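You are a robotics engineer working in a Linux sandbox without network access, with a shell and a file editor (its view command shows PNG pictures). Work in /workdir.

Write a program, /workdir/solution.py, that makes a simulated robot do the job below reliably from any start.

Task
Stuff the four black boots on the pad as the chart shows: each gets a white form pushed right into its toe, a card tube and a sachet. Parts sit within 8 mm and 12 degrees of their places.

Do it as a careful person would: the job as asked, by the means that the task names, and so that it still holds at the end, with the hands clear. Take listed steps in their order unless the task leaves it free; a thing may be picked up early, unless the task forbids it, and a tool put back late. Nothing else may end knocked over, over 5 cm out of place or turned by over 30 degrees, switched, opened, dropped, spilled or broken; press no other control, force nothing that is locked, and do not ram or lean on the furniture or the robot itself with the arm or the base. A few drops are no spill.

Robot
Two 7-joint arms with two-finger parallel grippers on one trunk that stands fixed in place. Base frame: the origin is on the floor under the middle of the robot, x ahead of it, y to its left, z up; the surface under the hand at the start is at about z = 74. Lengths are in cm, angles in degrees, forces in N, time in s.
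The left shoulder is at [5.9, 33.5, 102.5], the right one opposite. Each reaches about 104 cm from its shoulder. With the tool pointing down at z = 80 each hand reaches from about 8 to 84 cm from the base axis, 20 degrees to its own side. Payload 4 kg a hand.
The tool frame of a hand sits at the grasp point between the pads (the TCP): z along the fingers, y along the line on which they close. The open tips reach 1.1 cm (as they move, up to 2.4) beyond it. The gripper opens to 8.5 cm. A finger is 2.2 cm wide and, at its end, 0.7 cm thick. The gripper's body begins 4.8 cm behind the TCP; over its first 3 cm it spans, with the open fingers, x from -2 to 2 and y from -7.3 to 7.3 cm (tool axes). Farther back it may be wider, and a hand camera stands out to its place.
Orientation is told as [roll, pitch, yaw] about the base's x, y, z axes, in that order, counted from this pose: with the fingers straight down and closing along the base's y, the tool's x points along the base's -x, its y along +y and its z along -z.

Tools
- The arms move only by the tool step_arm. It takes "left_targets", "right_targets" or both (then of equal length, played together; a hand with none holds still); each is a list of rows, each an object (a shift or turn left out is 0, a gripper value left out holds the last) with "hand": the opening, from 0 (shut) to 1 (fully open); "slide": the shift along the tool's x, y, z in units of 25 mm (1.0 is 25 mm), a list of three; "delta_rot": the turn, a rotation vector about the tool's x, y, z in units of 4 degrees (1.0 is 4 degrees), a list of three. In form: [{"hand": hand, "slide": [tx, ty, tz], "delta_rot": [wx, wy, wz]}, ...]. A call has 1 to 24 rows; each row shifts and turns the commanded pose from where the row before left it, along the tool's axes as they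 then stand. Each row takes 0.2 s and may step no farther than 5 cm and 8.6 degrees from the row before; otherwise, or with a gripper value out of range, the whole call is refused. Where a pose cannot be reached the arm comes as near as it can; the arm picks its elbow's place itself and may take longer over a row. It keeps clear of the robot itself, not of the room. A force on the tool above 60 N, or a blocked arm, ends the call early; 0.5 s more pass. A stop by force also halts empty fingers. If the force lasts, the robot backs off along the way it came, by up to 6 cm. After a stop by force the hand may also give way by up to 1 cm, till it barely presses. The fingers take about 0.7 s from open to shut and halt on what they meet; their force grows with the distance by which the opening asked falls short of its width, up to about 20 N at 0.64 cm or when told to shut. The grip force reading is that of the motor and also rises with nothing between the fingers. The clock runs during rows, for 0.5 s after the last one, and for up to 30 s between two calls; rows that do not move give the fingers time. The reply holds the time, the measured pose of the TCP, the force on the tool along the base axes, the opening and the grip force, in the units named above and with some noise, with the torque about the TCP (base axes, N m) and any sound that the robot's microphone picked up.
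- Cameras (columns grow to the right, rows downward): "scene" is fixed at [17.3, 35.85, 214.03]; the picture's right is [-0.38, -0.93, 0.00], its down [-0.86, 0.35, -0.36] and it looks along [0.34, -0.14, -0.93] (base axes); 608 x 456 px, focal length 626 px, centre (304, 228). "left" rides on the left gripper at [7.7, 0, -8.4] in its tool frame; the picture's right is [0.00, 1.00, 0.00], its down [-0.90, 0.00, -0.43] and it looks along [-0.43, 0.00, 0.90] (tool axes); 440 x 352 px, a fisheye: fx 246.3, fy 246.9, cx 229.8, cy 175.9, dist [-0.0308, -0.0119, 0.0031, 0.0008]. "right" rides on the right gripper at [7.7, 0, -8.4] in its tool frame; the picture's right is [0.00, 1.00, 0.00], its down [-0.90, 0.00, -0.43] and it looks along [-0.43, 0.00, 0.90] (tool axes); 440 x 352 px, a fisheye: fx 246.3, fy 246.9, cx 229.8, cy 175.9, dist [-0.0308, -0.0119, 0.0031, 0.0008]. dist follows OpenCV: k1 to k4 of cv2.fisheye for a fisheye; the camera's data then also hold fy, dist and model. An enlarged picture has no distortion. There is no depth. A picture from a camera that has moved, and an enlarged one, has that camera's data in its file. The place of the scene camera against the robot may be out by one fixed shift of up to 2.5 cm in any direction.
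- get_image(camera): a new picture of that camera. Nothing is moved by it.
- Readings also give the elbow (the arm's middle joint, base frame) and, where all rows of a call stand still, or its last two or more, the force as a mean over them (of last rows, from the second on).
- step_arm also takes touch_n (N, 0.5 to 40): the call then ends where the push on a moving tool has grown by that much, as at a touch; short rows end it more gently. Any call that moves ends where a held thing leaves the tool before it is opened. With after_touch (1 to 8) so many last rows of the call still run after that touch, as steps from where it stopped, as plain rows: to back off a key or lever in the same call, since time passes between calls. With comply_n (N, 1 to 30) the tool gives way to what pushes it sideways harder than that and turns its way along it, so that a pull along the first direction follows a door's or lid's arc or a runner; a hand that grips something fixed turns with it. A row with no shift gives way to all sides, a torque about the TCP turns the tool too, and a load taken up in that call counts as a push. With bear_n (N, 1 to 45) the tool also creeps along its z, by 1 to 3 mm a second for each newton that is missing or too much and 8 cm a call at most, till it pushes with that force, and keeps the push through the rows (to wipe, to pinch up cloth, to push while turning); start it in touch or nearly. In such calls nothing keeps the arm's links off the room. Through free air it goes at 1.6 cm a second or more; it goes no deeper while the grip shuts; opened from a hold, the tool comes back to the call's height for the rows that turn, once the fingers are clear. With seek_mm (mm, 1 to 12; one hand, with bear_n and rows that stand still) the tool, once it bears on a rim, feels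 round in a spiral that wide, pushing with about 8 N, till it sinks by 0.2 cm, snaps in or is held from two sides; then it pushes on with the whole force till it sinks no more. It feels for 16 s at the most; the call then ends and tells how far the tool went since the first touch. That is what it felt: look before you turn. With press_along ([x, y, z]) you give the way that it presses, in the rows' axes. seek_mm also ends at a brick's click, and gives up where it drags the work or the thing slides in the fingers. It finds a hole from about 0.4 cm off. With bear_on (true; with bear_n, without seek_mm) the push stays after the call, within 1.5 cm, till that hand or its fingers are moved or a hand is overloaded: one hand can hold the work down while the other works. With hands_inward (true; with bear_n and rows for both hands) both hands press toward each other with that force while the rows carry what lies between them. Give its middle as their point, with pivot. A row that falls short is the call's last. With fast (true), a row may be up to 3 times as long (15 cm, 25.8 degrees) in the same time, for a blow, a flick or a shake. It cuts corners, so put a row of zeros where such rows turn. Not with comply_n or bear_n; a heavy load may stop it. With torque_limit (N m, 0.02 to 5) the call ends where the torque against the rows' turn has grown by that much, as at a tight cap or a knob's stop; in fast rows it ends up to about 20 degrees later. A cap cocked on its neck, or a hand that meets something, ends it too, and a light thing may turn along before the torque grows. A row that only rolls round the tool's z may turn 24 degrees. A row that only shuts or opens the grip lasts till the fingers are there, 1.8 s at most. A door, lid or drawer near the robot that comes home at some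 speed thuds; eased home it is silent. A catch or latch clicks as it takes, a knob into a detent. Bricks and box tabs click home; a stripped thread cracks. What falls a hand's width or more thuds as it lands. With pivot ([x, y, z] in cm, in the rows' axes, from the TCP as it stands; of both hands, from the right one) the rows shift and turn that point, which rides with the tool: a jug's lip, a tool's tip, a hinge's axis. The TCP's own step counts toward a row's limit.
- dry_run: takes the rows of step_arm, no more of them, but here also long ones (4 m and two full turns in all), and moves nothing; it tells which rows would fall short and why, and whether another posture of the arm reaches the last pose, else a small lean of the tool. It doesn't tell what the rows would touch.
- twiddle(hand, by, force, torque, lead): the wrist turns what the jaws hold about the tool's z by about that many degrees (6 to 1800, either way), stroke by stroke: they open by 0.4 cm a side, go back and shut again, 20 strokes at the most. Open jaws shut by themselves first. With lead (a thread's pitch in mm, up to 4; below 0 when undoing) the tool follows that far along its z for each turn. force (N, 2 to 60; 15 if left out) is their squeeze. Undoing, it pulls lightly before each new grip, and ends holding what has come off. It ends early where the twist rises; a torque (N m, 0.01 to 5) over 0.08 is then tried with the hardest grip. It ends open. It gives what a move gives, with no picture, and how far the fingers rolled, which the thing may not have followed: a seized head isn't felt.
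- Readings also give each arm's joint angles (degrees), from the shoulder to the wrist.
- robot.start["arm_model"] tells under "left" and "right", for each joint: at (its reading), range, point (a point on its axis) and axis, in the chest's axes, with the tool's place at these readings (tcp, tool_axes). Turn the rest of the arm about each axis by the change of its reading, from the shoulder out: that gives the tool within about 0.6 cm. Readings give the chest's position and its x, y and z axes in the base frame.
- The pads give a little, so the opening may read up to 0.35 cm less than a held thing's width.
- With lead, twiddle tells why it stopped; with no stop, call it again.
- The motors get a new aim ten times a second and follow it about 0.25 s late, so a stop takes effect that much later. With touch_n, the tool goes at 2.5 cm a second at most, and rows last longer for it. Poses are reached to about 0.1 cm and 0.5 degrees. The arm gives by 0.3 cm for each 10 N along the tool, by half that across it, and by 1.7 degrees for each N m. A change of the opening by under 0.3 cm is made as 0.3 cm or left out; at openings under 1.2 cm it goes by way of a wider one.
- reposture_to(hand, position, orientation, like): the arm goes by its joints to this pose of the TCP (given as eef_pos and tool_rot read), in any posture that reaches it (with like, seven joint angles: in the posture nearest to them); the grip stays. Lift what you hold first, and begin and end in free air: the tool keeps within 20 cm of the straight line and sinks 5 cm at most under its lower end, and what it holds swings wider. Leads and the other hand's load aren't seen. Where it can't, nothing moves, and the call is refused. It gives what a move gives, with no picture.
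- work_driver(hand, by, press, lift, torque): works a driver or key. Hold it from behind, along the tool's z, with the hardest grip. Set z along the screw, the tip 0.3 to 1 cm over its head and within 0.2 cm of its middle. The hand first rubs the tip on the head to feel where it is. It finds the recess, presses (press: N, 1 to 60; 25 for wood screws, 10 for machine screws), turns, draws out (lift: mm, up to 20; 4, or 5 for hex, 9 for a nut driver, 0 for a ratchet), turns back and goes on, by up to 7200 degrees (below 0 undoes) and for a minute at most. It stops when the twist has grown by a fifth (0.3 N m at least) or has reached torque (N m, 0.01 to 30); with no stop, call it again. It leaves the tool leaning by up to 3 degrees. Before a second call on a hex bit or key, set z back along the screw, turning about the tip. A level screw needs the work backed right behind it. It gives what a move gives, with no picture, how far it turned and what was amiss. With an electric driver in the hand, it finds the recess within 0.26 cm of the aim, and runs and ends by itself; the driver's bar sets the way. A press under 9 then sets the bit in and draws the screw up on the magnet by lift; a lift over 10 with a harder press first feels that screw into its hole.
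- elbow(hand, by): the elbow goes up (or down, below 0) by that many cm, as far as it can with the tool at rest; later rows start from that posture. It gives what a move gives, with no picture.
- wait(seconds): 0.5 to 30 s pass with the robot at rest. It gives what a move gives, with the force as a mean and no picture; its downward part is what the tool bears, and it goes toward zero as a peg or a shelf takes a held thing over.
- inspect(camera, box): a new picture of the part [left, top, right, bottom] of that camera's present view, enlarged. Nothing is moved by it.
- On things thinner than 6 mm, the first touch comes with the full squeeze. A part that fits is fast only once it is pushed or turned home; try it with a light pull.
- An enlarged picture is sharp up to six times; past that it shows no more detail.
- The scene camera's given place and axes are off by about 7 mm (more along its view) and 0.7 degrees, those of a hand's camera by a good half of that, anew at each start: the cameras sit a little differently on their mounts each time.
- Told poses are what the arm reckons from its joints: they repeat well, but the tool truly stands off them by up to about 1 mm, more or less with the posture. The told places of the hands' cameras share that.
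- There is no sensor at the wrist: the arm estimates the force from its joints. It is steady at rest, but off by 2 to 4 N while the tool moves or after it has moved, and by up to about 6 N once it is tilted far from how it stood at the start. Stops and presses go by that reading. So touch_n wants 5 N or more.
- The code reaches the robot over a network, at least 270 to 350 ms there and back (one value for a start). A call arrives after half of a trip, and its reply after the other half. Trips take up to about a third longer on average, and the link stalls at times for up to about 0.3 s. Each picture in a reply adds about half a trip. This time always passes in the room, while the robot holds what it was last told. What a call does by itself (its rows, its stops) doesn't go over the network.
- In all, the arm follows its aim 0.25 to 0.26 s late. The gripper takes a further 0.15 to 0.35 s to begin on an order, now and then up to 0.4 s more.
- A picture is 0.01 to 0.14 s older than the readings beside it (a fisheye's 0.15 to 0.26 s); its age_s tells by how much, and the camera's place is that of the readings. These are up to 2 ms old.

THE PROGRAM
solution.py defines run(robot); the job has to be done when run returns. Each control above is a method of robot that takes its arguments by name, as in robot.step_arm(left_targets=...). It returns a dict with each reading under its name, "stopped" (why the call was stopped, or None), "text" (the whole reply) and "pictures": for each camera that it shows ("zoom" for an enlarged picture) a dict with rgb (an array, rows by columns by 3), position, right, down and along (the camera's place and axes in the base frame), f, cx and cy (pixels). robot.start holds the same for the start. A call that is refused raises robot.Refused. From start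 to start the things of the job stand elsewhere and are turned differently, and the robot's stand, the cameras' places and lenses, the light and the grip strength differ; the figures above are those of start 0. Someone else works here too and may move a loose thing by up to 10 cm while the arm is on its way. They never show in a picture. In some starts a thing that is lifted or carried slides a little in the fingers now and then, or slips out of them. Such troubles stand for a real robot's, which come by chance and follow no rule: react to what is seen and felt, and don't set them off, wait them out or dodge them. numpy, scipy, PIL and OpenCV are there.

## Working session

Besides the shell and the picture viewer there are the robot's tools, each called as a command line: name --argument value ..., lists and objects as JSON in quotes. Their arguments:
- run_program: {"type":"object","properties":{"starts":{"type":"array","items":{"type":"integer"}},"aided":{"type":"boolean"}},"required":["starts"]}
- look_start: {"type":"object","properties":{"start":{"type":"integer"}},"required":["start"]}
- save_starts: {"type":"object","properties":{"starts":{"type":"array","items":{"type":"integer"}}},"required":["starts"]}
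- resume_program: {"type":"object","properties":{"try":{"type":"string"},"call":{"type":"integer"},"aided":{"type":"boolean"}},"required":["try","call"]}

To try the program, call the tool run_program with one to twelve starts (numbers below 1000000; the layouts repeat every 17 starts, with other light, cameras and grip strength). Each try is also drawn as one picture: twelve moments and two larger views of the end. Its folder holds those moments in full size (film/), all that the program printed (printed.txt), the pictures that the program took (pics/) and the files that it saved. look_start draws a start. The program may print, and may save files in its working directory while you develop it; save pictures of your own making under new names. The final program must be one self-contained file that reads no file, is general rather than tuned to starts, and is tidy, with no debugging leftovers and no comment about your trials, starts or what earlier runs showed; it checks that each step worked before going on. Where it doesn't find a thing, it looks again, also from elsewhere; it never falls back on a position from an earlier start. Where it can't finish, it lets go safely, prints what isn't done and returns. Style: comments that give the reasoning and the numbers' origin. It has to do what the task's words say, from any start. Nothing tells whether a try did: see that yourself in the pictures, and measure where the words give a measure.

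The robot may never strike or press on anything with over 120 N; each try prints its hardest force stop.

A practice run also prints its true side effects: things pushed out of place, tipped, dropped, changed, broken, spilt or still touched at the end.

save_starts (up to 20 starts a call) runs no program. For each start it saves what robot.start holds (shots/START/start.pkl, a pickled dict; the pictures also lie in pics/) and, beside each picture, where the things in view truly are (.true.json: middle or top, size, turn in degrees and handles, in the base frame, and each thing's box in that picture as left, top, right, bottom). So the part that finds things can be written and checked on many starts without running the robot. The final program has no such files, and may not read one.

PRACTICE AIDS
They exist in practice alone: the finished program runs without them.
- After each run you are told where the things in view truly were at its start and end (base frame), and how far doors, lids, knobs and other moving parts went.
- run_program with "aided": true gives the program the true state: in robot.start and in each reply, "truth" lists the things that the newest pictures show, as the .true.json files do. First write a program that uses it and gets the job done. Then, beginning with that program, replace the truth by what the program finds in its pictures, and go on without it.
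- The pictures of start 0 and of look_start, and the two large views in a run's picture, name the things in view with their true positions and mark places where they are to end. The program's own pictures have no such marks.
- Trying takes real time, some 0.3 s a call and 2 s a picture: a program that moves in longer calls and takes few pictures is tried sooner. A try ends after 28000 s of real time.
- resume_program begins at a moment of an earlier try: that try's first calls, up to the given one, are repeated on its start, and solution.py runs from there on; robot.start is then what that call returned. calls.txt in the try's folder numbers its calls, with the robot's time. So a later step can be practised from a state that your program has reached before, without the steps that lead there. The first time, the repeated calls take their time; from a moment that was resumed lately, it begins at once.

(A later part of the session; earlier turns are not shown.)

```bash
cd /workdir && ls && cat build.sh && wc -l src/*.py && cat src/h_job.py
```

```text
__pycache__
aided.py
ba.py
build.sh
cands.pkl
cases.pkl
cl.npz
dev.py
drops.py
ds.py
exp1.py
exp2.py
fallback1.py
final.py
formS.npy
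formfit.py
formfit2.py
formfit3.py
formfit4.py
formp.npy
geo.py
grid.py
lay.py
lg.sh
lib.py
mont.py
moved.py
pics
plan1.py
plan2.py
plan3.py
plan4.py
racks.pkl
reach.py
rec.py
rect.py
rect2.py
ribs.npy
runs
sdf.npy
shapefit.py
shots
sift.pkl
solution.py
src
src_old17
src_old27
src_old30
start0
stub.py
t.py
t1.py
t10.py
t11.py
t12.py
t13.py
t14.py
t15.py
t16.py
t17.py
t18.py
t19.py
t2.py
t20.py
t21.py
t22.py
t23.py
t24.py
t25.py
t26.py
t27.py
t28.py
t29.py
t3.py
t30.py
t31.py
t32.py
t33.py
t34.py
t35.py
t36.py
t37.py
t38.py
t39.py
t4.py
t40.py
t41.py
t42.py
t43.py
t44.py
t45.py
t46.py
t47.py
t48.py
t49.py
t5.py
t50.py
t51.py
t52.py
t53.py
t6.py
t7.py
t8.py
t9.py
tabfit.py
v
vis.py
zooms.pkl
zs.py
#!/bin/sh
cd /workdir; cat src/[a-z]_*.py > final.py
    5 src/a_a_doc.py
  118 src/a_base.py
  199 src/b_arm.py
  309 src/d_view.py
  128 src/e_shapes.py
  200 src/f_things.py
   47 src/g_grips.py
  516 src/h_job.py
 1522 total


# ---------------------------------------------------------------- the job

def form_in(boot, x, z, pitch):
    """The form's pose with its rear lower corners at x, z in the boot's frame, nose down by pitch."""
    return boot.pose @ shift(x, 0, z) @ spin(pitch * Y) @ shift(3.3, 0, -0.4)


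# The way of a form down the shaft, for form_in: steep past the mouth, then flattening under the instep.
WAY_IN = [(-10, 104, 58), (-10, 98, 64), (-9.5, 96, 64), (-8.6, 94, 64), (-7.7, 92, 64), (-7.3, 90, 64), (-7.0, 88.6, 63),
          (-6.5, 86.9, 56), (-5.9, 85, 44), (-5, 83, 32), (-4.3, 82, 26)]
HOME = -4.55  # the tongue's edge is at -3.75 when the form's tip is hard against the toe; 8 mm less will do


def up(height, M):
    return shift(z=height) @ M


class Job:
    def __init__(self, robot):
        self.arms = self.left, self.right = Arm(robot, "left"), Arm(robot, "right")
        self.working = self.left
        self.views = {}  # each arm's first look round
        self.boots, self.loose, self.pad = [], [], None
        self.sought = None  # the loose thing that is being fetched
        self.tried = []
        self.mishaps = Trouble, robot.Refused

    # ------------------------------------------------------------ getting about

    def columns(self, but=None):
        """Everything that is known to stand on the table."""
        things = self.boots + [boot.tube for boot in self.boots if boot.tube] + self.loose
        # The chart leans back from 22 cm behind the pad's middle, 26 cm high.
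        chart = [] if self.pad is None else [(*put(self.pad, (24 + d, y, 0))[:2], 3, 80 + 1.73 * d)
                                             for y in range(-20, 21, 5) for d in (0, 4, 8, 12)]
        return np.vstack([thing.columns() for thing in things if thing is not but] + [np.reshape(chart, (-1, 4))])

    @staticmethod
    def merit(arm, poses, gap, room, margin):
        """Above 0 if the arm reaches the poses with the hand this far from the room's columns; at best 6."""
        slack = arm.slack(poses).min()
        if slack < -3:
            return slack - 50
        return min(slack, 6) + 10 * min(0, clearance(poses, hand_points(gap), room) - margin)

    def dislike(self, arm, grip):
        """A grip that has been tried in this step did not get it done, so another comes first."""
        return grip.dislike + 1.5 * self.tried.count((arm, id(grip)))

    def use(self, arm):
        """One arm works at a time; the other waits out at its own side."""
        if arm is not self.working:
            self.working.park()
        self.working = arm
        return arm

    def look_from(self, stations):
        """A view from the first of the stations (arm, the tool's pose) that can be reached, or None."""
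        room = self.columns()
        clear = ((arm, M) for arm, M in stations if self.merit(arm, [M], OPEN, room, 2.5) > 0)
        for arm, M in itertools.islice(clear, 3):
            if way := self.use(arm).finds_way(M, OPEN):
                require(arm.follow(way, OPEN), "the arm was stopped")
                return arm.look()

    def nearest_arms(self, target):
        return sorted(self.arms, key=lambda arm: (norm(target - arm.shoulder) > 75, arm is not self.working))

    def look_at(self, target, distance, arms=None):
        """A view from about that far above the target, or from as near to there as an arm gets."""
        def above(arm, more, tilt, turn):
            x, y, _ = target - arm.shoulder
            M = pointing(np.degrees(np.arctan2(y, x)) + turn, tilt)
            return arm, shift(*target + (distance + more) * Z - (M @ CAMERA)[:3, 3]) @ M

        arms = arms or self.nearest_arms(target)
        # With the tool tilted by 25.5 degrees the camera looks straight down.
        ways = itertools.product(arms, (0, 4, 8), (25.5, 35, 45, 15), (0, 30, -30, 60, -60, 90, -90))
        view = self.look_from(above(*way) for way in ways) or self.look_from(
            (arm, arm.within_reach(above(arm, more, 40, 0)[1], 2)) for more in (8, 14) for arm in arms)
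        require(view, f"no arm gets a view of {np.round(target)}")
        return view

    def look_aslant(self, target, distance, azimuth):
        """A view of the target toward about that azimuth, 25 to 35 degrees from straight down, or None."""
        def toward(arm, more, tilt, turn):
            M = pointing(azimuth + turn + 180 * (tilt < 25), tilt)
            return arm, shift(*target - put(M @ CAMERA, (distance + more) * Z)) @ M

        ways = itertools.product(self.nearest_arms(target), (0, 5), (60, -10, 52, 0), (0, 25, -25))
        return self.look_from(toward(*way) for way in ways)

    # ------------------------------------------------------------ finding things

    def survey(self, arm):
        """Six views of the arm's half of the table, turned all ways so that they also calibrate its camera."""
        self.use(arm)
        views = []
        for x, y, z, azimuth, tilt in ((48, 10, 112, -60, 15), (44, 16, 114, 0, 35), (48, 26, 112, 60, 20),
                                       (58, 14, 108, -120, 5), (46, -4, 110, 20, 40), (52, 0, 110, 100, 10)):
            y = 22 + y if arm is self.left else -8 - y
            arm.travel(arm.within_reach(shift(x, y, z) @ pointing(azimuth * arm.outward, tilt)), OPEN)
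            views.append(arm.look())
        arm.calibration = calibrate(views)
        for view in views:
            view.adjust(*arm.calibration)
        return views

    def take_stock(self):
        for arm in (self.right, self.left):
            self.views[arm] = self.views.get(arm) or self.survey(arm)
        left, right = self.views[self.left], self.views[self.right]
        elsewhere = list(itertools.product((45, 60), (20, 0, 40), [91]))
        while len(boots := spot(Boot, left + right, (57, 20), (28, 45))[:4]) < 4:
            require(elsewhere, "the four boots were not found")
            left.append(self.look_at(np.array(elsewhere.pop(0)), 25))
        self.boots = sorted(boots, key=lambda boot: -boot.pose[1, 3])
        x, y, _ = self.boots[0].pose[:3, 3] - self.boots[3].pose[:3, 3]
        self.pad = flat(*np.mean([boot.pose[:3, 3] for boot in self.boots], 0), np.degrees(np.arctan2(-x, y)))
        for boot in self.boots[::-1]:
            self.inspect(boot)
            boot.mark = boot.pose
        self.loose = spot(Tube, right, (65, -15), (40, 40))[:4] + spot(Rack, right, (48, -15), (25, 28))[:1]
        left += [self.look_at(put(self.pad, (x, 38, 76)), 40, [self.left]) for x in (-12, 11)]
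        self.loose += spot(Form, left, put(self.pad, (2, 38, 0)), (32, 22))[:4]
        for kind in (Form, Tube):  # one that is overlooked could be knocked over
            self.known(kind, 4)
        return True

    def at_hand(self, kind):
        return [thing for thing in self.loose if type(thing) is kind]

    def known(self, kind, count=1):
        """The loose things of a kind. For too few the table is searched, first where that kind is laid out."""
        side = 1 if kind is Form else -1
        for x, y in ((-12, 40), (14, 40), (36, 40), (-16, 10), (-16, -16), (-12, -40), (14, -40)):
            if len(self.at_hand(kind)) < count:
                self.rummage(put(self.pad, (x, side * y, 0)), kind)
        if not self.at_hand(kind):
            raise Lost(f"no {kind.__name__.lower()} was found")
        return self.at_hand(kind)

    def rummage(self, place, kind):
        """Look afresh, from above and three sides, for things of a kind within 16 cm of a place, however they lie."""
        target = np.r_[place[:2], 77]
        self.use(min(self.arms, key=lambda arm: norm(target - arm.shoulder)))
        views = [self.look_at(target, 32)] + [self.look_aslant(target, 30, azimuth) for azimuth in (-100, 0, 100)]
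        views = [view for view in views if view]
        for boot, i in itertools.product(self.boots, range(len(views))):
            if norm(boot.centre - views[i].eye) < norm(target - views[i].eye) - 5:
                views[i] = views[i].behind(put(boot.pose, MOUTH[:, 0]))
        # The table begins 28 cm ahead, and the work of the next places along it 57 cm from the pad's middle.
        found = [thing for thing in spot(kind, views, place, (16, 16), kind.fallen)
                 if thing.centre[0] > 25 and abs(put(inv(self.pad), thing.centre)[1]) < 57
                 and all(norm((thing.centre - boot.centre)[:2]) > 5 for boot in self.boots)]
        self.loose = found + [old for old in self.loose if type(old) is not kind
                              or all(norm(old.centre - new.centre) > kind.apart for new in found)]
        return found

    def inspect(self, boot, arms=None):
        """Look into a boot from straight above, and note where it stands."""
        for distance in (19, 25, 22):
            view = self.look_at(put(boot.pose, (-7.3, 0, 91)), distance, arms)
            if not boot.refit([view]):
                others = [other for other in self.boots if other is not boot]
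                found = [new for new in spot(Boot, [view], boot.pose[:3, 3], (12, 12))
                         if all(norm(new.centre - other.centre) > 6 for other in others)]
                boot.pose = found[0].pose if found else boot.pose
            elif norm((view.eye - boot.centre)[:2]) < 2:
                boot.sharpen(view)
                return view
        raise Trouble("the boot was not seen from above")

    # ------------------------------------------------------------ taking and carrying

    def plan(self, things, grips, goals, rises, margin):
        """The best arm, thing and grip to bring a thing to one of the goals (dislike, pose), and the tool's pose there.

        The hand has to get straight up by the rises at either end, and to pass the thing's neighbours by the margin.
        The thing's pose is changed to the equal one that suits the grip.
        """
        def best(arm, grip, gap, choices, rise, room, margin):
            tools = [(dislike, M, M @ grip.pose) for dislike, M in choices]
            return max([(self.merit(arm, [T, up(rise, T)], gap, room, margin) - dislike, M)
                        for dislike, M, T in tools if T[2, 2] < -0.3], key=first, default=(-99, None))

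        plans = []
        for arm, grip in itertools.product(self.arms, grips):
            placing, goal = best(arm, grip, grip.release, goals, rises[1], self.columns(things[0]), 1)
            for thing in things if placing > -20 else ():
                alike = [(0, M) for M in thing.alike()]
                taking, M = best(arm, grip, grip.opening, alike, rises[0], self.columns(thing), margin)
                # Those nearest to the robot and the boots go first: they are in the way of the others.
                liking = thing.centre[1] / 20 - thing.centre[0] / 60 + 2 * (arm is self.working) - self.dislike(arm, grip)
                plans.append((min(taking, 4) + min(placing, 5) + liking, min(taking, placing), arm, thing, M, grip, goal))
        _, least, arm, thing, M, grip, goal = max(plans, key=first, default=(0, -99) + (None,) * 5)
        if least < -8:
            raise Lost(f"no arm gets at the {things[0].name}")
        thing.pose, thing.grip = M, grip
        return self.use(arm), thing, goal @ grip.pose

    def approach(self, arm, thing, station, landmark):
        """Go to the station (a function of the grasp's pose) and look at a landmark again, since it may be moved."""
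        self.sought = thing
        self.tried.append((arm, id(thing.grip)))
        goal = thing.pose @ thing.grip.pose
        require(arm.travel(station(goal), thing.grip.opening, [goal, up(8, goal)]), "the arm was stopped")
        if landmark:
            beside = inv(landmark.pose) @ thing.pose
            self.find_again(landmark, arm.look())
            thing.pose = landmark.pose @ beside
            require(arm.move(station(thing.pose @ thing.grip.pose), step=1), "the arm was stopped")

    def find_again(self, thing, view):
        """Follow a loose thing to where the view shows it. If it is gone, it is forgotten with what stood in it."""
        # Where it is expected a weaker match will do. The second fit follows one that lay at the first one's limit.
        if not all(thing.refit([view], 1.2, 0.75) for _ in range(2)):
            self.sought = thing
            self.loose = [other for other in self.loose if norm(other.centre - thing.centre) > thing.apart]
            raise Trouble(f"the {thing.name} is not where it was")

    def take(self, arm, thing, lift):
        grip = thing.grip
        self.loose = [other for other in self.loose if other is not thing]
        require(arm.move(thing.pose @ grip.pose, step=0.6, touch_n=8), "the hand met something")
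        arm.grip(grip.squeeze)
        require(grip.widths[0] < arm.gap < grip.widths[1], f"the {thing.name} is not between the fingers")
        arm.load, thing.in_hand, thing.taken_at = thing, inv(grip.pose), arm.aim
        self.carry(arm, arm.move(up(lift, arm.aim), step=1.5))

    @staticmethod
    def carry(arm, arrived):
        """Check a move made with a load."""
        thing = arm.load
        if arm.gap < thing.grip.widths[0] or "left the tool" in (arm.stopped or ""):
            arm.load = None
            thing.pose = blend(thing.pose, arm.pose @ thing.in_hand, 0.7)  # the arm stops a little after the fall
            raise Trouble(f"the {thing.name} slipped out")
        require(arrived, "the arm was stopped")

    def check_hold(self, arm, boot, spread, noise):
        """Things slide in the plane of the pads: see how the load lies now, and that the boot is still there."""
        thing, view = arm.load, arm.look()
        expected = arm.pose @ thing.in_hand
        near, far = (fit(thing.shape, [view], expected, np.multiply(spread, k), arm.pose @ shift(z=1.2)) for k in (1, 3.5))
        M, thing.score = far if far[1] > near[1] + 0.1 else near  # so wide a search could also end on a false edge
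        self.both = near[1], far[1]
        require(thing.score > 0.85 * thing.sure, f"the {thing.name} lies askew in the fingers")
        if norm(put(M, thing.hull) - put(expected, thing.hull)).max() > noise:
            thing.in_hand = inv(arm.pose) @ M
        # The load hides most of the mouth, so only a shift of the boot can be told, not a turn.
        B, score = fit(boot.shape, [view.behind(put(M, thing.hull))], boot.pose, (0.5, 0.5, 0, 0, 0, 0), boot.pose)
        self.seen = score, B[:2, 3] - boot.pose[:2, 3]
        require(score > 0.35 and norm(B[:3, 3] - boot.pose[:3, 3]) < 0.8, "the boot is not where it was")

    def recover(self):
        """After a trouble: put back what is still held, draw away, and see how things lie now."""
        arm, thing = self.working, self.sought
        if arm.load:
            back = arm.load.taken_at
            if norm(back[:2, 3] - arm.aim[:2, 3]) < 3 or arm.travel(up(6, back)):
                arm.move(back, step=0.5, touch_n=6)
            arm.let_go()
        elif arm.gap < 7:
            arm.grip(arm.gap + 1.2)
        arm.move(arm.aim @ shift(z=-3), up(3, arm.aim @ shift(z=-3)), step=1.5)
        if thing:
            self.rummage(thing.centre, type(thing))

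    def on_mark(self, boot):
        """Whether the boot is on its mark; if not, it is put back."""
        off = inv(boot.mark) @ boot.pose
        if norm(off[:2, 3]) < 0.55 and abs(heading(off)) < 4.5:
            return True
        # By the front of its mouth a boot hangs about level, and the inner finger passes a tube.
        grips = [pinch(shift(-0.8, 0, 91) @ pointing(azimuth, tilt), 3.4) for tilt in (0, 15, 30) for azimuth in (90, -90)]
        arm, boot.grip = max(itertools.product(self.arms, grips), key=lambda choice: self.merit(
            choice[0], [up(z, M @ choice[1].pose) for M in (boot.pose, boot.mark) for z in (0, 6)], 3.4, self.columns(boot), 1))
        goal = boot.mark @ boot.grip.pose
        require(self.use(arm).travel(up(5, boot.pose @ boot.grip.pose), 3.4, [goal]), "the arm was stopped")
        self.take(arm, boot, 0.3)
        self.carry(arm, arm.move(up(0.3, goal), goal, step=0.2, angle=1))
        arm.let_go()
        arm.move(up(5, goal), step=1)
        boot.pose = boot.mark
        return False

    # ------------------------------------------------------------ steps 1 and 2: the form

    def form_step(self, boot):
        view = self.inspect(boot, [self.left])
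        if not self.on_mark(boot):
            return False
        x = boot.tongue(view)
        if x is None:
            self.bring_form(boot)
        elif x < HOME:
            self.push_form(boot, x)
        return x is not None and x >= HOME

    def bring_form(self, boot):
        arm, way = self.left, [form_in(boot, *station) for station in WAY_IN]

        def merit(form, grip):
            M = form.pose @ grip.pose
            poses = [M @ shift(z=-back) for back in (0, 3, 6, 10)] + [up(4, M), up(11, M)]
            inside = arm.slack([F @ grip.pose for F in way[1:]]).min()
            return min(self.merit(arm, poses, 2.6, self.columns(form), 1.5), inside, 4) - self.dislike(arm, grip) - form.centre[0] / 50

        forms = self.known(Form)
        choices = [(merit(form, grip), form, grip) for form in forms if form.upright for grip in TONGUE_GRIPS]
        best, form, grip = max(choices, key=first, default=(-99, forms[0], None))
        if best < -12:
            return self.right_form(form)
        form.grip = grip
        self.approach(self.use(arm), form, lambda M: M @ shift(z=-10), form)
        self.take(arm, form, 6)
        self.carry(arm, arm.travel(arm.within_reach(way[0] @ grip.pose), then=[F @ grip.pose for F in way[1:]]))
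        self.check_hold(arm, boot, (0.15, 0, 0, 0, 5, 0), 0)
        way = [F @ inv(form.in_hand) for F in way]
        self.carry(arm, arm.move(way[1], step=1.5))
        arm.move(*way[2:], step=0.5, angle=3, touch_n=8)
        self.carry(arm, put(arm.pose, form.in_hand[:3, 3])[2] < 84)  # from here on it slides down by itself
        arm.let_go()
        arm.move(arm.aim @ shift(z=-3), up(3, arm.aim @ shift(z=-6)), step=0.8)

    def right_form(self, form):
        """Take a form that has fallen over, or lies awkwardly, by its rear edge and set it on its feet, nose first."""
        room, takes = self.columns(form), []
        for arm, grip in itertools.product(self.arms, WALL_GRIPS):
            poses = [form.pose @ grip.pose @ shift(z=-back) for back in (0, 3, 7)]
            takes.append((self.merit(arm, poses + [up(12, poses[0])], grip.opening, room, 0.8) - self.dislike(arm, grip), arm, grip))
        places = [self.pad @ shift(x, y, TABLE) for x in range(-10, 15, 4) for y in range(32, 49, 4)]
        places.sort(key=lambda M: -clearance([up(5, M)], Form.hull, room + (0, 0, 0, 99)))  # the most room aside first
        # With its tip on the table it falls back on its feet from up to 67 degrees.
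        goals = [(pitch / 8, M @ shift(7.9, 0, 0.8) @ spin(yaw * Z) @ spin(pitch * Y) @ shift(-7.9, 0, -0.5))
                 for M in places[:4] for yaw in (0, -20, 20) for pitch in (10, 20, 30, 40, 50)]
        plans = []
        for taking, arm, grip in sorted(takes, key=first)[-16:]:
            for dislike, M in goals:
                poses = [M @ grip.pose, up(8, M @ grip.pose), M @ grip.pose @ shift(z=-5)]
                placing = self.merit(arm, poses, 3.2, room, 1.5)
                plans.append((min(taking, 3) + min(placing, 3) - dislike, min(taking, placing), arm, grip, M))
        _, least, arm, form.grip, M = max(plans, key=first)
        if least < -8:
            raise Lost("no arm gets at the form")
        self.approach(self.use(arm), form, lambda M: M @ shift(z=-7), form)
        self.take(arm, form, 8)
        goal = M @ form.grip.pose
        self.carry(arm, arm.travel(up(5, goal), then=[goal]))
        arm.move(goal, step=0.5, touch_n=7)
        arm.let_go(3.2)
        arm.move(arm.aim @ shift(z=-5), step=1)
        form.pose = M
        self.rummage(form.centre, Form)

    def push_form(self, boot, x):
        """The shut fingers go down behind the tongue and push it forward, leaning so as to clear the mouth."""
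        arm = self.working
        start = max(x - 1.5, -10.9)
        lean = max(-21, 5.3 * (start + 6.3))
        way = [(start + 0.3, 95, 0.6 * lean), (start, 91, lean), (start, tongue_height(x) - 0.9, lean)]
        way += [(a, np.interp(a, (-10.5, -6.5, -4.9), (86.8, 85.5, 85.3)), min(9, 5.3 * (a + 6.2)))
                for a in np.linspace(start + 0.8, -4.85, 5)]
        way += [(-5.3, 85.8, 5), (-6, 95, 3)]
        way = max(([boot.pose @ shift(x, 0, z) @ spin(-lean * Y) @ spin(roll * Z) @ DOWN @ shift(z=-2.4) for x, z, lean in way]
                   for roll in (90, -90)), key=lambda poses: arm.slack(poses).min())
        require(arm.travel(way[0], 0, way[1:]), "the arm was stopped")
        arm.move(*way[1:3], step=0.6, touch_n=7)
        if put(arm.pose, 2.4 * Z)[2] < tongue_height(x) + 0.3:
            arm.move(*way[3:-2], step=0.4, angle=3)
            arm.move(way[-2], step=1)
        arm.move(way[-1], step=1)

    # ------------------------------------------------------------ step 3: the tube

    def tube_step(self, boot):
        boot.tube = boot.see_tube(self.inspect(boot))
        if not self.on_mark(boot):
            return False
        if boot.tube is None:
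            self.bring_tube(boot)
        elif norm((boot.tube.pose - boot.pose @ HEEL)[:2, 3]) > 0.5:
            self.shift_tube(boot)
        else:
            return True

    @staticmethod
    def heel_goals(boot):
        return [(0, boot.pose @ HEEL @ spin(yaw * Z)) for yaw in YAWS]

    def bring_tube(self, boot):
        arm, tube, place = self.plan(self.known(Tube), TUBE_GRIPS, self.heel_goals(boot), (12, 18), 0.8)
        self.approach(arm, tube, lambda M: up(5, M), tube)
        self.take(arm, tube, 4)
        aside = shift(*-6 * unit(place[:3, 0] * (1, 1, 0)))  # lets the camera see the boot's mouth past the tube
        self.carry(arm, arm.travel(arm.within_reach(aside @ up(19, place)), then=[up(18, place), place]))
        self.check_hold(arm, boot, (0.4, 0.15, 0.4, 0, 4, 0), 0.6)
        self.stand_tube(arm, boot, [18 * Z, 15 * Z])

    def shift_tube(self, boot, by_way_of=(0.2 * Z,)):
        """Lift the tube just off the insole and stand it on its place anew."""
        tube = boot.tube
        arm, _, place = self.plan([tube], TUBE_GRIPS, self.heel_goals(boot), (5, 5), 0.8)
        require(arm.travel(up(4, tube.pose @ tube.grip.pose), 7.5, [tube.pose @ tube.grip.pose]), "the arm was stopped")
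        self.take(arm, tube, 0.2)
        self.stand_tube(arm, boot, by_way_of)

    def stand_tube(self, arm, boot, by_way_of):
        """Put the held tube on the heel, after the given offsets from there."""
        held, goal = arm.aim @ arm.load.in_hand, boot.pose @ HEEL
        square = spin(np.degrees(np.cross(held[:3, 2], goal[:3, 2])))
        place = shift(*goal[:3, 3]) @ square @ shift(*-held[:3, 3]) @ arm.aim
        self.carry(arm, arm.move(*[shift(*offset) @ place for offset in by_way_of], step=1.5))
        arm.move(up(0.05, place), step=0.5, touch_n=7)
        self.carry(arm, arm.pose[2, 3] < place[2, 3] + 1.2)  # it may have slid down in the fingers by this much
        arm.let_go()
        arm.move(up(4, arm.aim), step=1.2)

    # ------------------------------------------------------------ step 4: the sachet

    def sachet_step(self, boot):
        if not self.tube_step(boot):
            return False
        zoom = self.working.zoom(put(boot.tube.pose, 4.5 * Z))
        if not boot.has_sachet(zoom):
            self.bring_sachet(boot)
        elif (aside := boot.sachet_lean(zoom)) is not None and boot.nudges < 4:
            self.right_sachet(boot, unit(aside))
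        else:
            high = boot.tube.pose[2, 3] > HEEL[2, 3] + 0.6
            boot.flaw = "its tube stands high" if high else None if aside is None else "its sachet leans"
            return True

    def right_sachet(self, boot, aside):
        """Stand up a sachet that leans on the wall: the tube is moved within its play, so that its hollow takes an edge.

        It rises all the while, which keeps the sachet's corner from sticking and draws its top up.
        """
        boot.nudges += 1
        ahead = np.cross(aside, Z) * np.sign(np.cross(aside, Z) @ boot.pose[:3, 0])
        corners = [0.15 * Z, 0.95 * ahead + 2.8 * Z, 1.15 * ahead + 0.15 * Z, 0.4 * ahead + 0.15 * Z,
                   -0.15 * ahead + 2.8 * Z, -0.35 * ahead + 0.15 * Z, 0.15 * Z]
        self.shift_tube(boot, np.vstack([np.linspace(a, b, 10) for a, b in zip(corners, corners[1:])]))

    def bring_sachet(self, boot):
        if not self.at_hand(Sachet):
            rack = self.known(Rack)[0]
            view = self.look_at(rack.centre, 26, [self.right])
            self.find_again(rack, view)
            self.loose += rack.sachets(view)
        surest = max(sachet.score for sachet in self.known(Sachet))  # those in the slots all count alike
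        sachets = [sachet for sachet in self.at_hand(Sachet) if sachet.score == surest]
        lies = abs(sachets[0].pose[2, 1]) > 0.5
        # Let go with its width along the boot and its edge at the front wall, which slopes under it, it slides
        # down in the wall's hollow and stays upright. Held by its edges it goes less deep, and may have to lean.
        top = put(boot.tube.pose, TUBE_LONG * Z)
        ways = [(1.5, lean) for lean in (0, -8, -16)] if lies else [(2.5, 0)]
        goals = [(abs((yaw + 90) % 180 - 90) / 10 - lean / 4, flat(*top, heading(boot.pose) + yaw) @ spin(lean * X) @ shift(z=-depth))
                 for yaw in YAWS for depth, lean in ways]
        arm, sachet, drop = self.plan(sachets, EDGE_GRIPS if lies else FACE_GRIPS, goals, (7, 7), 0.1)
        # On the way to its faces the camera sees only a sachet's edge, so the rack is the landmark.
        racks = [rack for rack in self.at_hand(Rack) if norm(rack.centre - sachet.centre) < 7]
        self.approach(arm, sachet, lambda M: up(6, M), sachet if lies else racks[0] if racks else None)
        self.take(arm, sachet, 6)
        self.carry(arm, arm.travel(up(5, drop), then=[drop]))
        tube = boot.see_tube(arm.look().behind(put(arm.pose @ sachet.in_hand, sachet.hull)))
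        require(tube or drop[2, 2] > -cos(20), "the tube is not where it was")  # fingers that come aslant hide it
        drop = shift(*(put((tube or boot.tube).pose, TUBE_LONG * Z) - top) * (1, 1, 0)) @ drop
        self.carry(arm, arm.move(up(4.5, drop), step=1))
        self.carry(arm, arm.move(drop, shift(*0.14 * boot.pose[:3, 0]) @ drop, step=0.4, touch_n=6))
        arm.let_go()
        boot.served = True
        arm.move(up(5, arm.aim), step=1.5)

    # ------------------------------------------------------------ the whole

    def persist(self, step, *boot):
        """A step looks, and acts on what it sees. It is repeated until the look shows that it is done."""
        troubles, self.tried = 0, []
        for _ in range(14):
            self.sought = None
            try:
                if step(*boot):
                    return True
            except self.mishaps as trouble:
                print(f"Trouble: {trouble}.")
                troubles += 1
                with contextlib.suppress(*self.mishaps):
                    self.recover()
                if troubles == 5 or isinstance(trouble, Lost):
                    break
        return False

    def run(self):
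        undone = []
        if not self.persist(self.take_stock):
            undone.append("all of it: the boots were not found")
        boots = [] if undone else list(self.boots)
        # The sachets come twice: the second round is a last look at each boot, its tube and its sachet.
        for name, step, order in (("form", self.form_step, 1), ("tube", self.tube_step, 1),
                                  ("sachet", self.sachet_step, -1), ("last check", self.sachet_step, 1)):
            for boot in boots[::order]:
                if not self.persist(step, boot):
                    undone.append(f"boot {self.boots.index(boot) + 1} from the left, from the {name} on")
                    boots.remove(boot)
        undone += [f"boot {self.boots.index(boot) + 1} from the left, {boot.flaw}" for boot in boots if boot.flaw]
        with contextlib.suppress(*self.mishaps):
            self.working.park()
        print("Not done: " + "; ".join(undone) + "." if undone else "Done: each boot has its form, tube and sachet.")


def run(robot):
    Job(robot).run()
```

```bash
cd /workdir && cat src/a_a_doc.py src/a_base.py src/b_arm.py
```

```text
"""Stuff four boots: a form into each toe, a card tube on each heel, a sachet down each tube.

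Everything is found in the hand cameras' pictures, by fitting the things' outlines to the edges there. Each step
looks, acts on what it sees and looks again, until the look shows that it is done. Units: cm, degrees, N.
"""
import contextlib
import copy
import itertools
from typing import NamedTuple

import cv2
import numpy as np
from scipy.interpolate import PchipInterpolator
from scipy.ndimage import gaussian_filter, map_coordinates
from scipy.optimize import least_squares
from scipy.spatial.transform import Rotation

TABLE = 74.0
X, Y, Z = np.eye(3)
YAWS = sorted(range(-165, 181, 15), key=abs)  # the least turn comes first and so wins a tie


class Trouble(Exception):
    """A step did not work out."""


class Lost(Trouble):
    """A step cannot be done, so trying again is of no use."""


def require(condition, complaint):
    if not condition:
        raise Trouble(complaint)


def first(choice):
    return choice[0]


# ---------------------------------------------------------------- poses (4 x 4, cm)

def pose(R=np.eye(3), p=(0, 0, 0)):
    M = np.eye(4)
    M[:3, :3], M[:3, 3] = R, p
    return M


def shift(x=0.0, y=0.0, z=0.0):
    return pose(p=(x, y, z))


def spin(rotvec):
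    """A turn by a rotation vector in degrees."""
    return pose(Rotation.from_rotvec(rotvec, degrees=True).as_matrix())


def flat(x, y, z, yaw):
    return shift(x, y, z) @ spin(yaw * Z)


def turn_of(M):
    return Rotation.from_matrix(M[:3, :3]).as_rotvec(degrees=True)


def heading(M):
    return np.degrees(np.arctan2(M[1, 0], M[0, 0]))


def inv(M):
    return np.linalg.inv(M)


def put(M, points):
    return np.asarray(points, float) @ M[:3, :3].T + M[:3, 3]


def norm(v):
    return np.linalg.norm(v, axis=-1)


def unit(v):
    return v / (norm(v)[..., None] + 1e-12)


def dot(a, b):
    return (a * b).sum(-1)


def cos(deg):
    return np.cos(np.radians(deg))


def sin(deg):
    return np.sin(np.radians(deg))


def axes_along(z, y):
    y = unit(y - dot(y, z) * z)
    return np.c_[np.cross(y, z), y, z]


def blend(A, B, s):
    M = A @ spin(s * turn_of(inv(A) @ B))
    M[:3, 3] = (1 - s) * A[:3, 3] + s * B[:3, 3]
    return M


def subdivide(poses, step, angle):
    """The poses after the first, with more between them so that no stride exceeds step and angle."""
    out = []
    for A, B in zip(poses, poses[1:]):
        D = inv(A) @ B
        n = max(1, int(np.ceil(max(norm(D[:3, 3]) / step, norm(turn_of(D)) / angle))))
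        out += [blend(A, B, (i + 1) / n) for i in range(n)]
    return out


DOWN = spin(180 * Y)  # the tool at roll = pitch = yaw = 0; its camera is then on the robot's side


def pointing(azimuth, tilt):
    """The tool tilted from straight down toward the azimuth, the camera on its upper side."""
    return spin(azimuth * Z) @ spin(-tilt * Y) @ spin(180 * Z) @ DOWN


# ---------------------------------------------------------------- the hand and the room

OPEN = 8.5
CLEAR = 96.5  # carrying height of the lowest point: the boots' pull tabs end at 94.1


def tip_reach(gap):
    """How far the fingertips stand beyond the TCP: they swing on 5.7 cm links, 2.4 cm when shut."""
    return 2.4 - 5.68 + np.sqrt(5.7 ** 2 - (gap / 2 - 0.61) ** 2)


def hand_points(gap):
    """Points on the hand's outline in the tool frame, measured in pictures of the gripper."""
    g, r = gap / 2, tip_reach(gap)
    knee = 6.35 + 0.22 * g
    finger = [(1.1, g + 0.65, r), (1.1, g + 1.3, r - 1.1), (1.1, g + 1.3, r - 3.7), (1.95, g + 2.9, r - 4.7),
              (1.4, knee, -6.6), (2.0, 4.2, -8.5), (3.0, 3.0, -14)]
    lines = [finger, [(1.1, g, r), (1.1, g, r - 3.7), (2.0, 1.0, -4.8), (2.0, 0, -4.8)]]
    points = [np.linspace(a, b, 5) * (sx, sy, 1) for line in lines for a, b in zip(line, line[1:])
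              for sx in (-1, 1) for sy in (-1, 1)]
    points.append(list(itertools.product((-5.7, 4.5, 7, 9.7), (-2, 0, 2), (-7, -9.5, -12))))  # camera and its mount
    points.append([(5 * cos(a), 5 * sin(a), z) for a in range(0, 360, 45) for z in range(-36, -14, 3)])  # wrist
    return np.vstack(points)


def clearance(poses, points, columns):
    """Least distance of points that ride on the poses from the table and from upright columns (x, y, radius, top)."""
    P = np.vstack([put(M, points) for M in poses])
    least = P[:, 2].min() - TABLE
    P = P[P[:, 2] < 104]
    if len(P):
        C = columns[((columns[:, :2] > P[:, :2].min(0) - 8) & (columns[:, :2] < P[:, :2].max(0) + 8)).all(1)]
        aside = np.hypot(P[:, None, 0] - C[:, 0], P[:, None, 1] - C[:, 1]) - C[:, 2]
        least = np.maximum(aside, P[:, None, 2] - C[:, 3]).min(initial=least)
    return least


# ---------------------------------------------------------------- an arm

UPPER, FORE, WRIST = 42.1, 31.45, 31.0  # link lengths, from the arm model


class Arm:
    def __init__(self, robot, side):
        self.robot, self.side = robot, side
        joint = np.array(robot.start["arm_model"][side]["point"]) + robot.start["chest position"]
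        self.shoulder = np.r_[joint[0, :2], joint[1, 2]]
        self.note(robot.start)
        self.aim = self.pose  # rows count from the commanded pose, so it is tracked here
        self.outward = 1 if side == "left" else -1
        self.calibration = ()
        self.load = self.view = None

    def note(self, reply):
        read = lambda name: reply[f"{self.side}_{name}"]
        R = Rotation.from_euler("xyz", read("tool_rot"), degrees=True).as_matrix()
        self.pose = pose(R, read("eef_pos")) @ DOWN
        self.gap, self.elbow, self.stopped = read("finger_gap"), read("elbow"), reply["stopped"]

    def as_view(self, picture):
        # The camera's place is reckoned from the tool's, since it is the tool that has to meet what is seen.
        return View({**picture, "position": put(self.pose, CAMERA[:3, 3])}, self.gap, *self.calibration)

    def look(self):
        self.view = self.as_view(self.robot.get_image(camera=self.side)["pictures"][self.side])
        return self.view

    def zoom(self, point):
        """The last view again, enlarged 5.5 times round a point."""
        u, v = self.view.project(point).round().astype(int).tolist()
        reply = self.robot.inspect(camera=self.side, box=[u - 40, v - 32, u + 40, v + 32])
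        return self.as_view(reply["pictures"]["zoom"])

    def slack(self, poses, roll=True):
        """Degrees to spare at the tightest joint for each pose, with the elbow swung up to 45 degrees aside."""
        M = np.asarray(poses)[..., None, :, :]
        t = M[..., :3, 2]
        v = M[..., :3, 3] - WRIST * t - self.shoulder
        d, e = norm(v), unit(v)
        angle = lambda c: np.degrees(np.arccos(np.clip(c, -1, 1)))
        lift = angle((UPPER ** 2 + d ** 2 - FORE ** 2) / (2 * UPPER * d))[..., None]
        up = unit(Z - e * e[..., 2:])
        swing = np.arange(-45, 46, 15)[:, None]
        upper = cos(lift) * e + sin(lift) * (cos(swing) * up + sin(swing) * np.cross(e, up))
        fore = unit(v - UPPER * upper)
        bend = angle((d ** 2 - UPPER ** 2 - FORE ** 2) / (2 * UPPER * FORE))
        # Joint 4 ends at 145 and loses its grip on the distance near 0, joint 6 ends at 117, joint 7 at 175.
        spare = np.minimum(np.minimum(bend - 20, 141 - bend), 113 - angle(dot(fore, t)))
        spare = np.where(d > UPPER + FORE, -20 - d + UPPER + FORE, spare)
        if roll:
            hinge = unit(np.cross(fore, t))
            hinge *= np.where(dot(hinge, np.cross(upper, fore)) < 0, -1, 1)[..., None]
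            spare = np.minimum(spare, 168 - angle(-dot(hinge, M[..., :3, 1])))
        return (spare - 0.1 * abs(swing[:, 0])).max(-1)

    def rows(self, poses):
        steps = [inv(A) @ B for A, B in zip([self.aim] + poses, poses)]
        return [{"slide": list(D[:3, 3] / 2.5), "delta_rot": list(turn_of(D) / 4)} for D in steps]

    def move(self, *goals, step=4.0, angle=7.5, gap=None, **options):
        """Go through the goals in straight lines; False if the move was stopped."""
        poses = subdivide([self.aim, *goals], step, angle)
        for i in range(0, len(poses), 24):
            part = poses[i:i + 24]
            rows = self.rows(part)
            if gap is not None:
                rows[0]["hand"] = min(1.0, gap / OPEN)
            self.note(self.robot.step_arm(**{f"{self.side}_targets": rows}, **options))
            short = norm(self.pose[:3, 3] - part[-1][:3, 3]) > 1.5
            if self.stopped or short:
                self.aim = self.pose
                return False
            self.aim = blend(part[-1], self.pose, 0.3)  # bleeds off any error in the tracked aim
        return True

    def grip(self, gap):
        self.note(self.robot.step_arm(**{f"{self.side}_targets": [{"hand": min(1.0, gap / OPEN)}]}))

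    def let_go(self, gap=None):
        self.grip(gap or self.load.grip.release)
        self.load = None

    def would_reach(self, poses):
        keep = np.unique(np.linspace(0, len(poses) - 1, 24).round().astype(int))
        try:
            reply = self.robot.dry_run(**{f"{self.side}_targets": self.rows([poses[i] for i in keep])})
        except self.robot.Refused:
            return False
        return "fall short" not in reply["text"]

    def within_reach(self, M, spare=0):
        """The pose, slid toward or away from the shoulder by as little as brings it within reach."""
        out = unit((M[:3, 3] - WRIST * M[:3, 2] - self.shoulder) * (1, 1, 0))
        tries = np.repeat(M[None], 61, 0)
        tries[:, :3, 3] += np.array(sorted(range(-40, 21), key=abs))[:, None] * out
        return tries[np.argmax(self.slack(tries, roll=False) >= spare)]

    def route(self, A, B, body, extra_turn=0):
        """Two legs: up from A till the body is above everything and across; then down to B."""
        raised = lambda M: shift(z=max(0, CLEAR - put(M, body)[:, 2].min())) @ M
        axis = np.cross(A[:3, 2], B[:3, 2])
        swing = unit(axis) * np.degrees(np.arctan2(norm(axis), A[:3, 2] @ B[:3, 2]))
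        twist = turn_of(inv(spin(swing) @ A) @ B)[2]
        twist -= extra_turn * np.sign(twist)
        a, b = raised(A)[:3, 3], raised(B)[:3, 3]
        n = int(max(norm(b - a) / 4, np.hypot(norm(swing), twist) / 7.5)) + 2
        across = [raised(pose((spin(s * swing) @ A @ spin(s * twist * Z))[:3, :3], a + s * (b - a)))
                  for s in np.linspace(0, 1, n)]
        # The corner at the top comes twice, which lets the arm catch up before it turns.
        over = [self.within_reach(M) for M in subdivide([A, across[0]], 3, 7.5) + across]
        down = [self.within_reach(M) for M in subdivide([across[-1], B], 3, 7.5)[:-1]]
        return (over, down + [B]) if down else (over + [B],)

    def unwind(self, goal):
        """Go by the joints to high above the goal, into a posture with the shoulder and the wrist unwound."""
        high = lambda M: self.within_reach(shift(z=max(0, 117 - M[2, 3])) @ M)  # it may sink by 5 and swing a load of 16
        self.move(high(self.aim))
        M = high(goal)
        angles = Rotation.from_matrix((M @ inv(DOWN))[:3, :3]).as_euler("xyz", degrees=True)
        x, y, _ = M[:3, 3] - self.shoulder
        like = [-self.outward * np.degrees(np.arctan2(y, x)), 20, 0, 60, 0, 100, 0]  # the elbow up, toward the tool
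        with contextlib.suppress(self.robot.Refused):
            self.note(self.robot.reposture_to(hand=self.side, position=list(M[:3, 3]), orientation=list(angles), like=like))
        self.aim = self.pose

    def finds_way(self, goal, gap=None, then=()):
        """A way over the top of everything to a posture from which the poses in then are in reach too, or None."""
        body = hand_points(self.gap if gap is None else gap)
        if self.load:
            body = np.vstack([body, put(self.load.in_hand, self.load.hull)])
        ahead = shift(42, self.shoulder[1]) @ pointing(0, 0)  # the upper arm is upright there, so it unwinds freely
        for start in (None, ahead, goal):
            if start is not None:
                self.unwind(start)
            for extra_turn in (0, 360):
                way = self.route(self.aim, goal, body, extra_turn)
                if self.would_reach(sum(way, []) + subdivide([goal, *then], 3, 7.5)):
                    return way

    def follow(self, way, gap=None):
        for leg in way:
            if not self.move(*leg, step=4.6, angle=8.2, gap=gap):  # a row may be 5 cm and 8.6 degrees long
                return False
            if self.elbow[0] > 20 and self.elbow[2] < 116:  # over the table: it must not come down to the chart's top
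                self.note(self.robot.elbow(hand=self.side, by=20))
        return True

    def travel(self, goal, gap=None, then=()):
        way = self.finds_way(goal, gap, then)
        require(way, f"the {self.side} arm finds no way to {goal[:3, 3].round()}")
        return self.follow(way, gap)

    def park(self):
        """Out to its own side, elbow and all."""
        rest = shift(42, 66 * self.outward, 117) @ pointing(40 * self.outward, 10)
        self.travel(rest, None if self.load else OPEN)
        self.unwind(rest)
```

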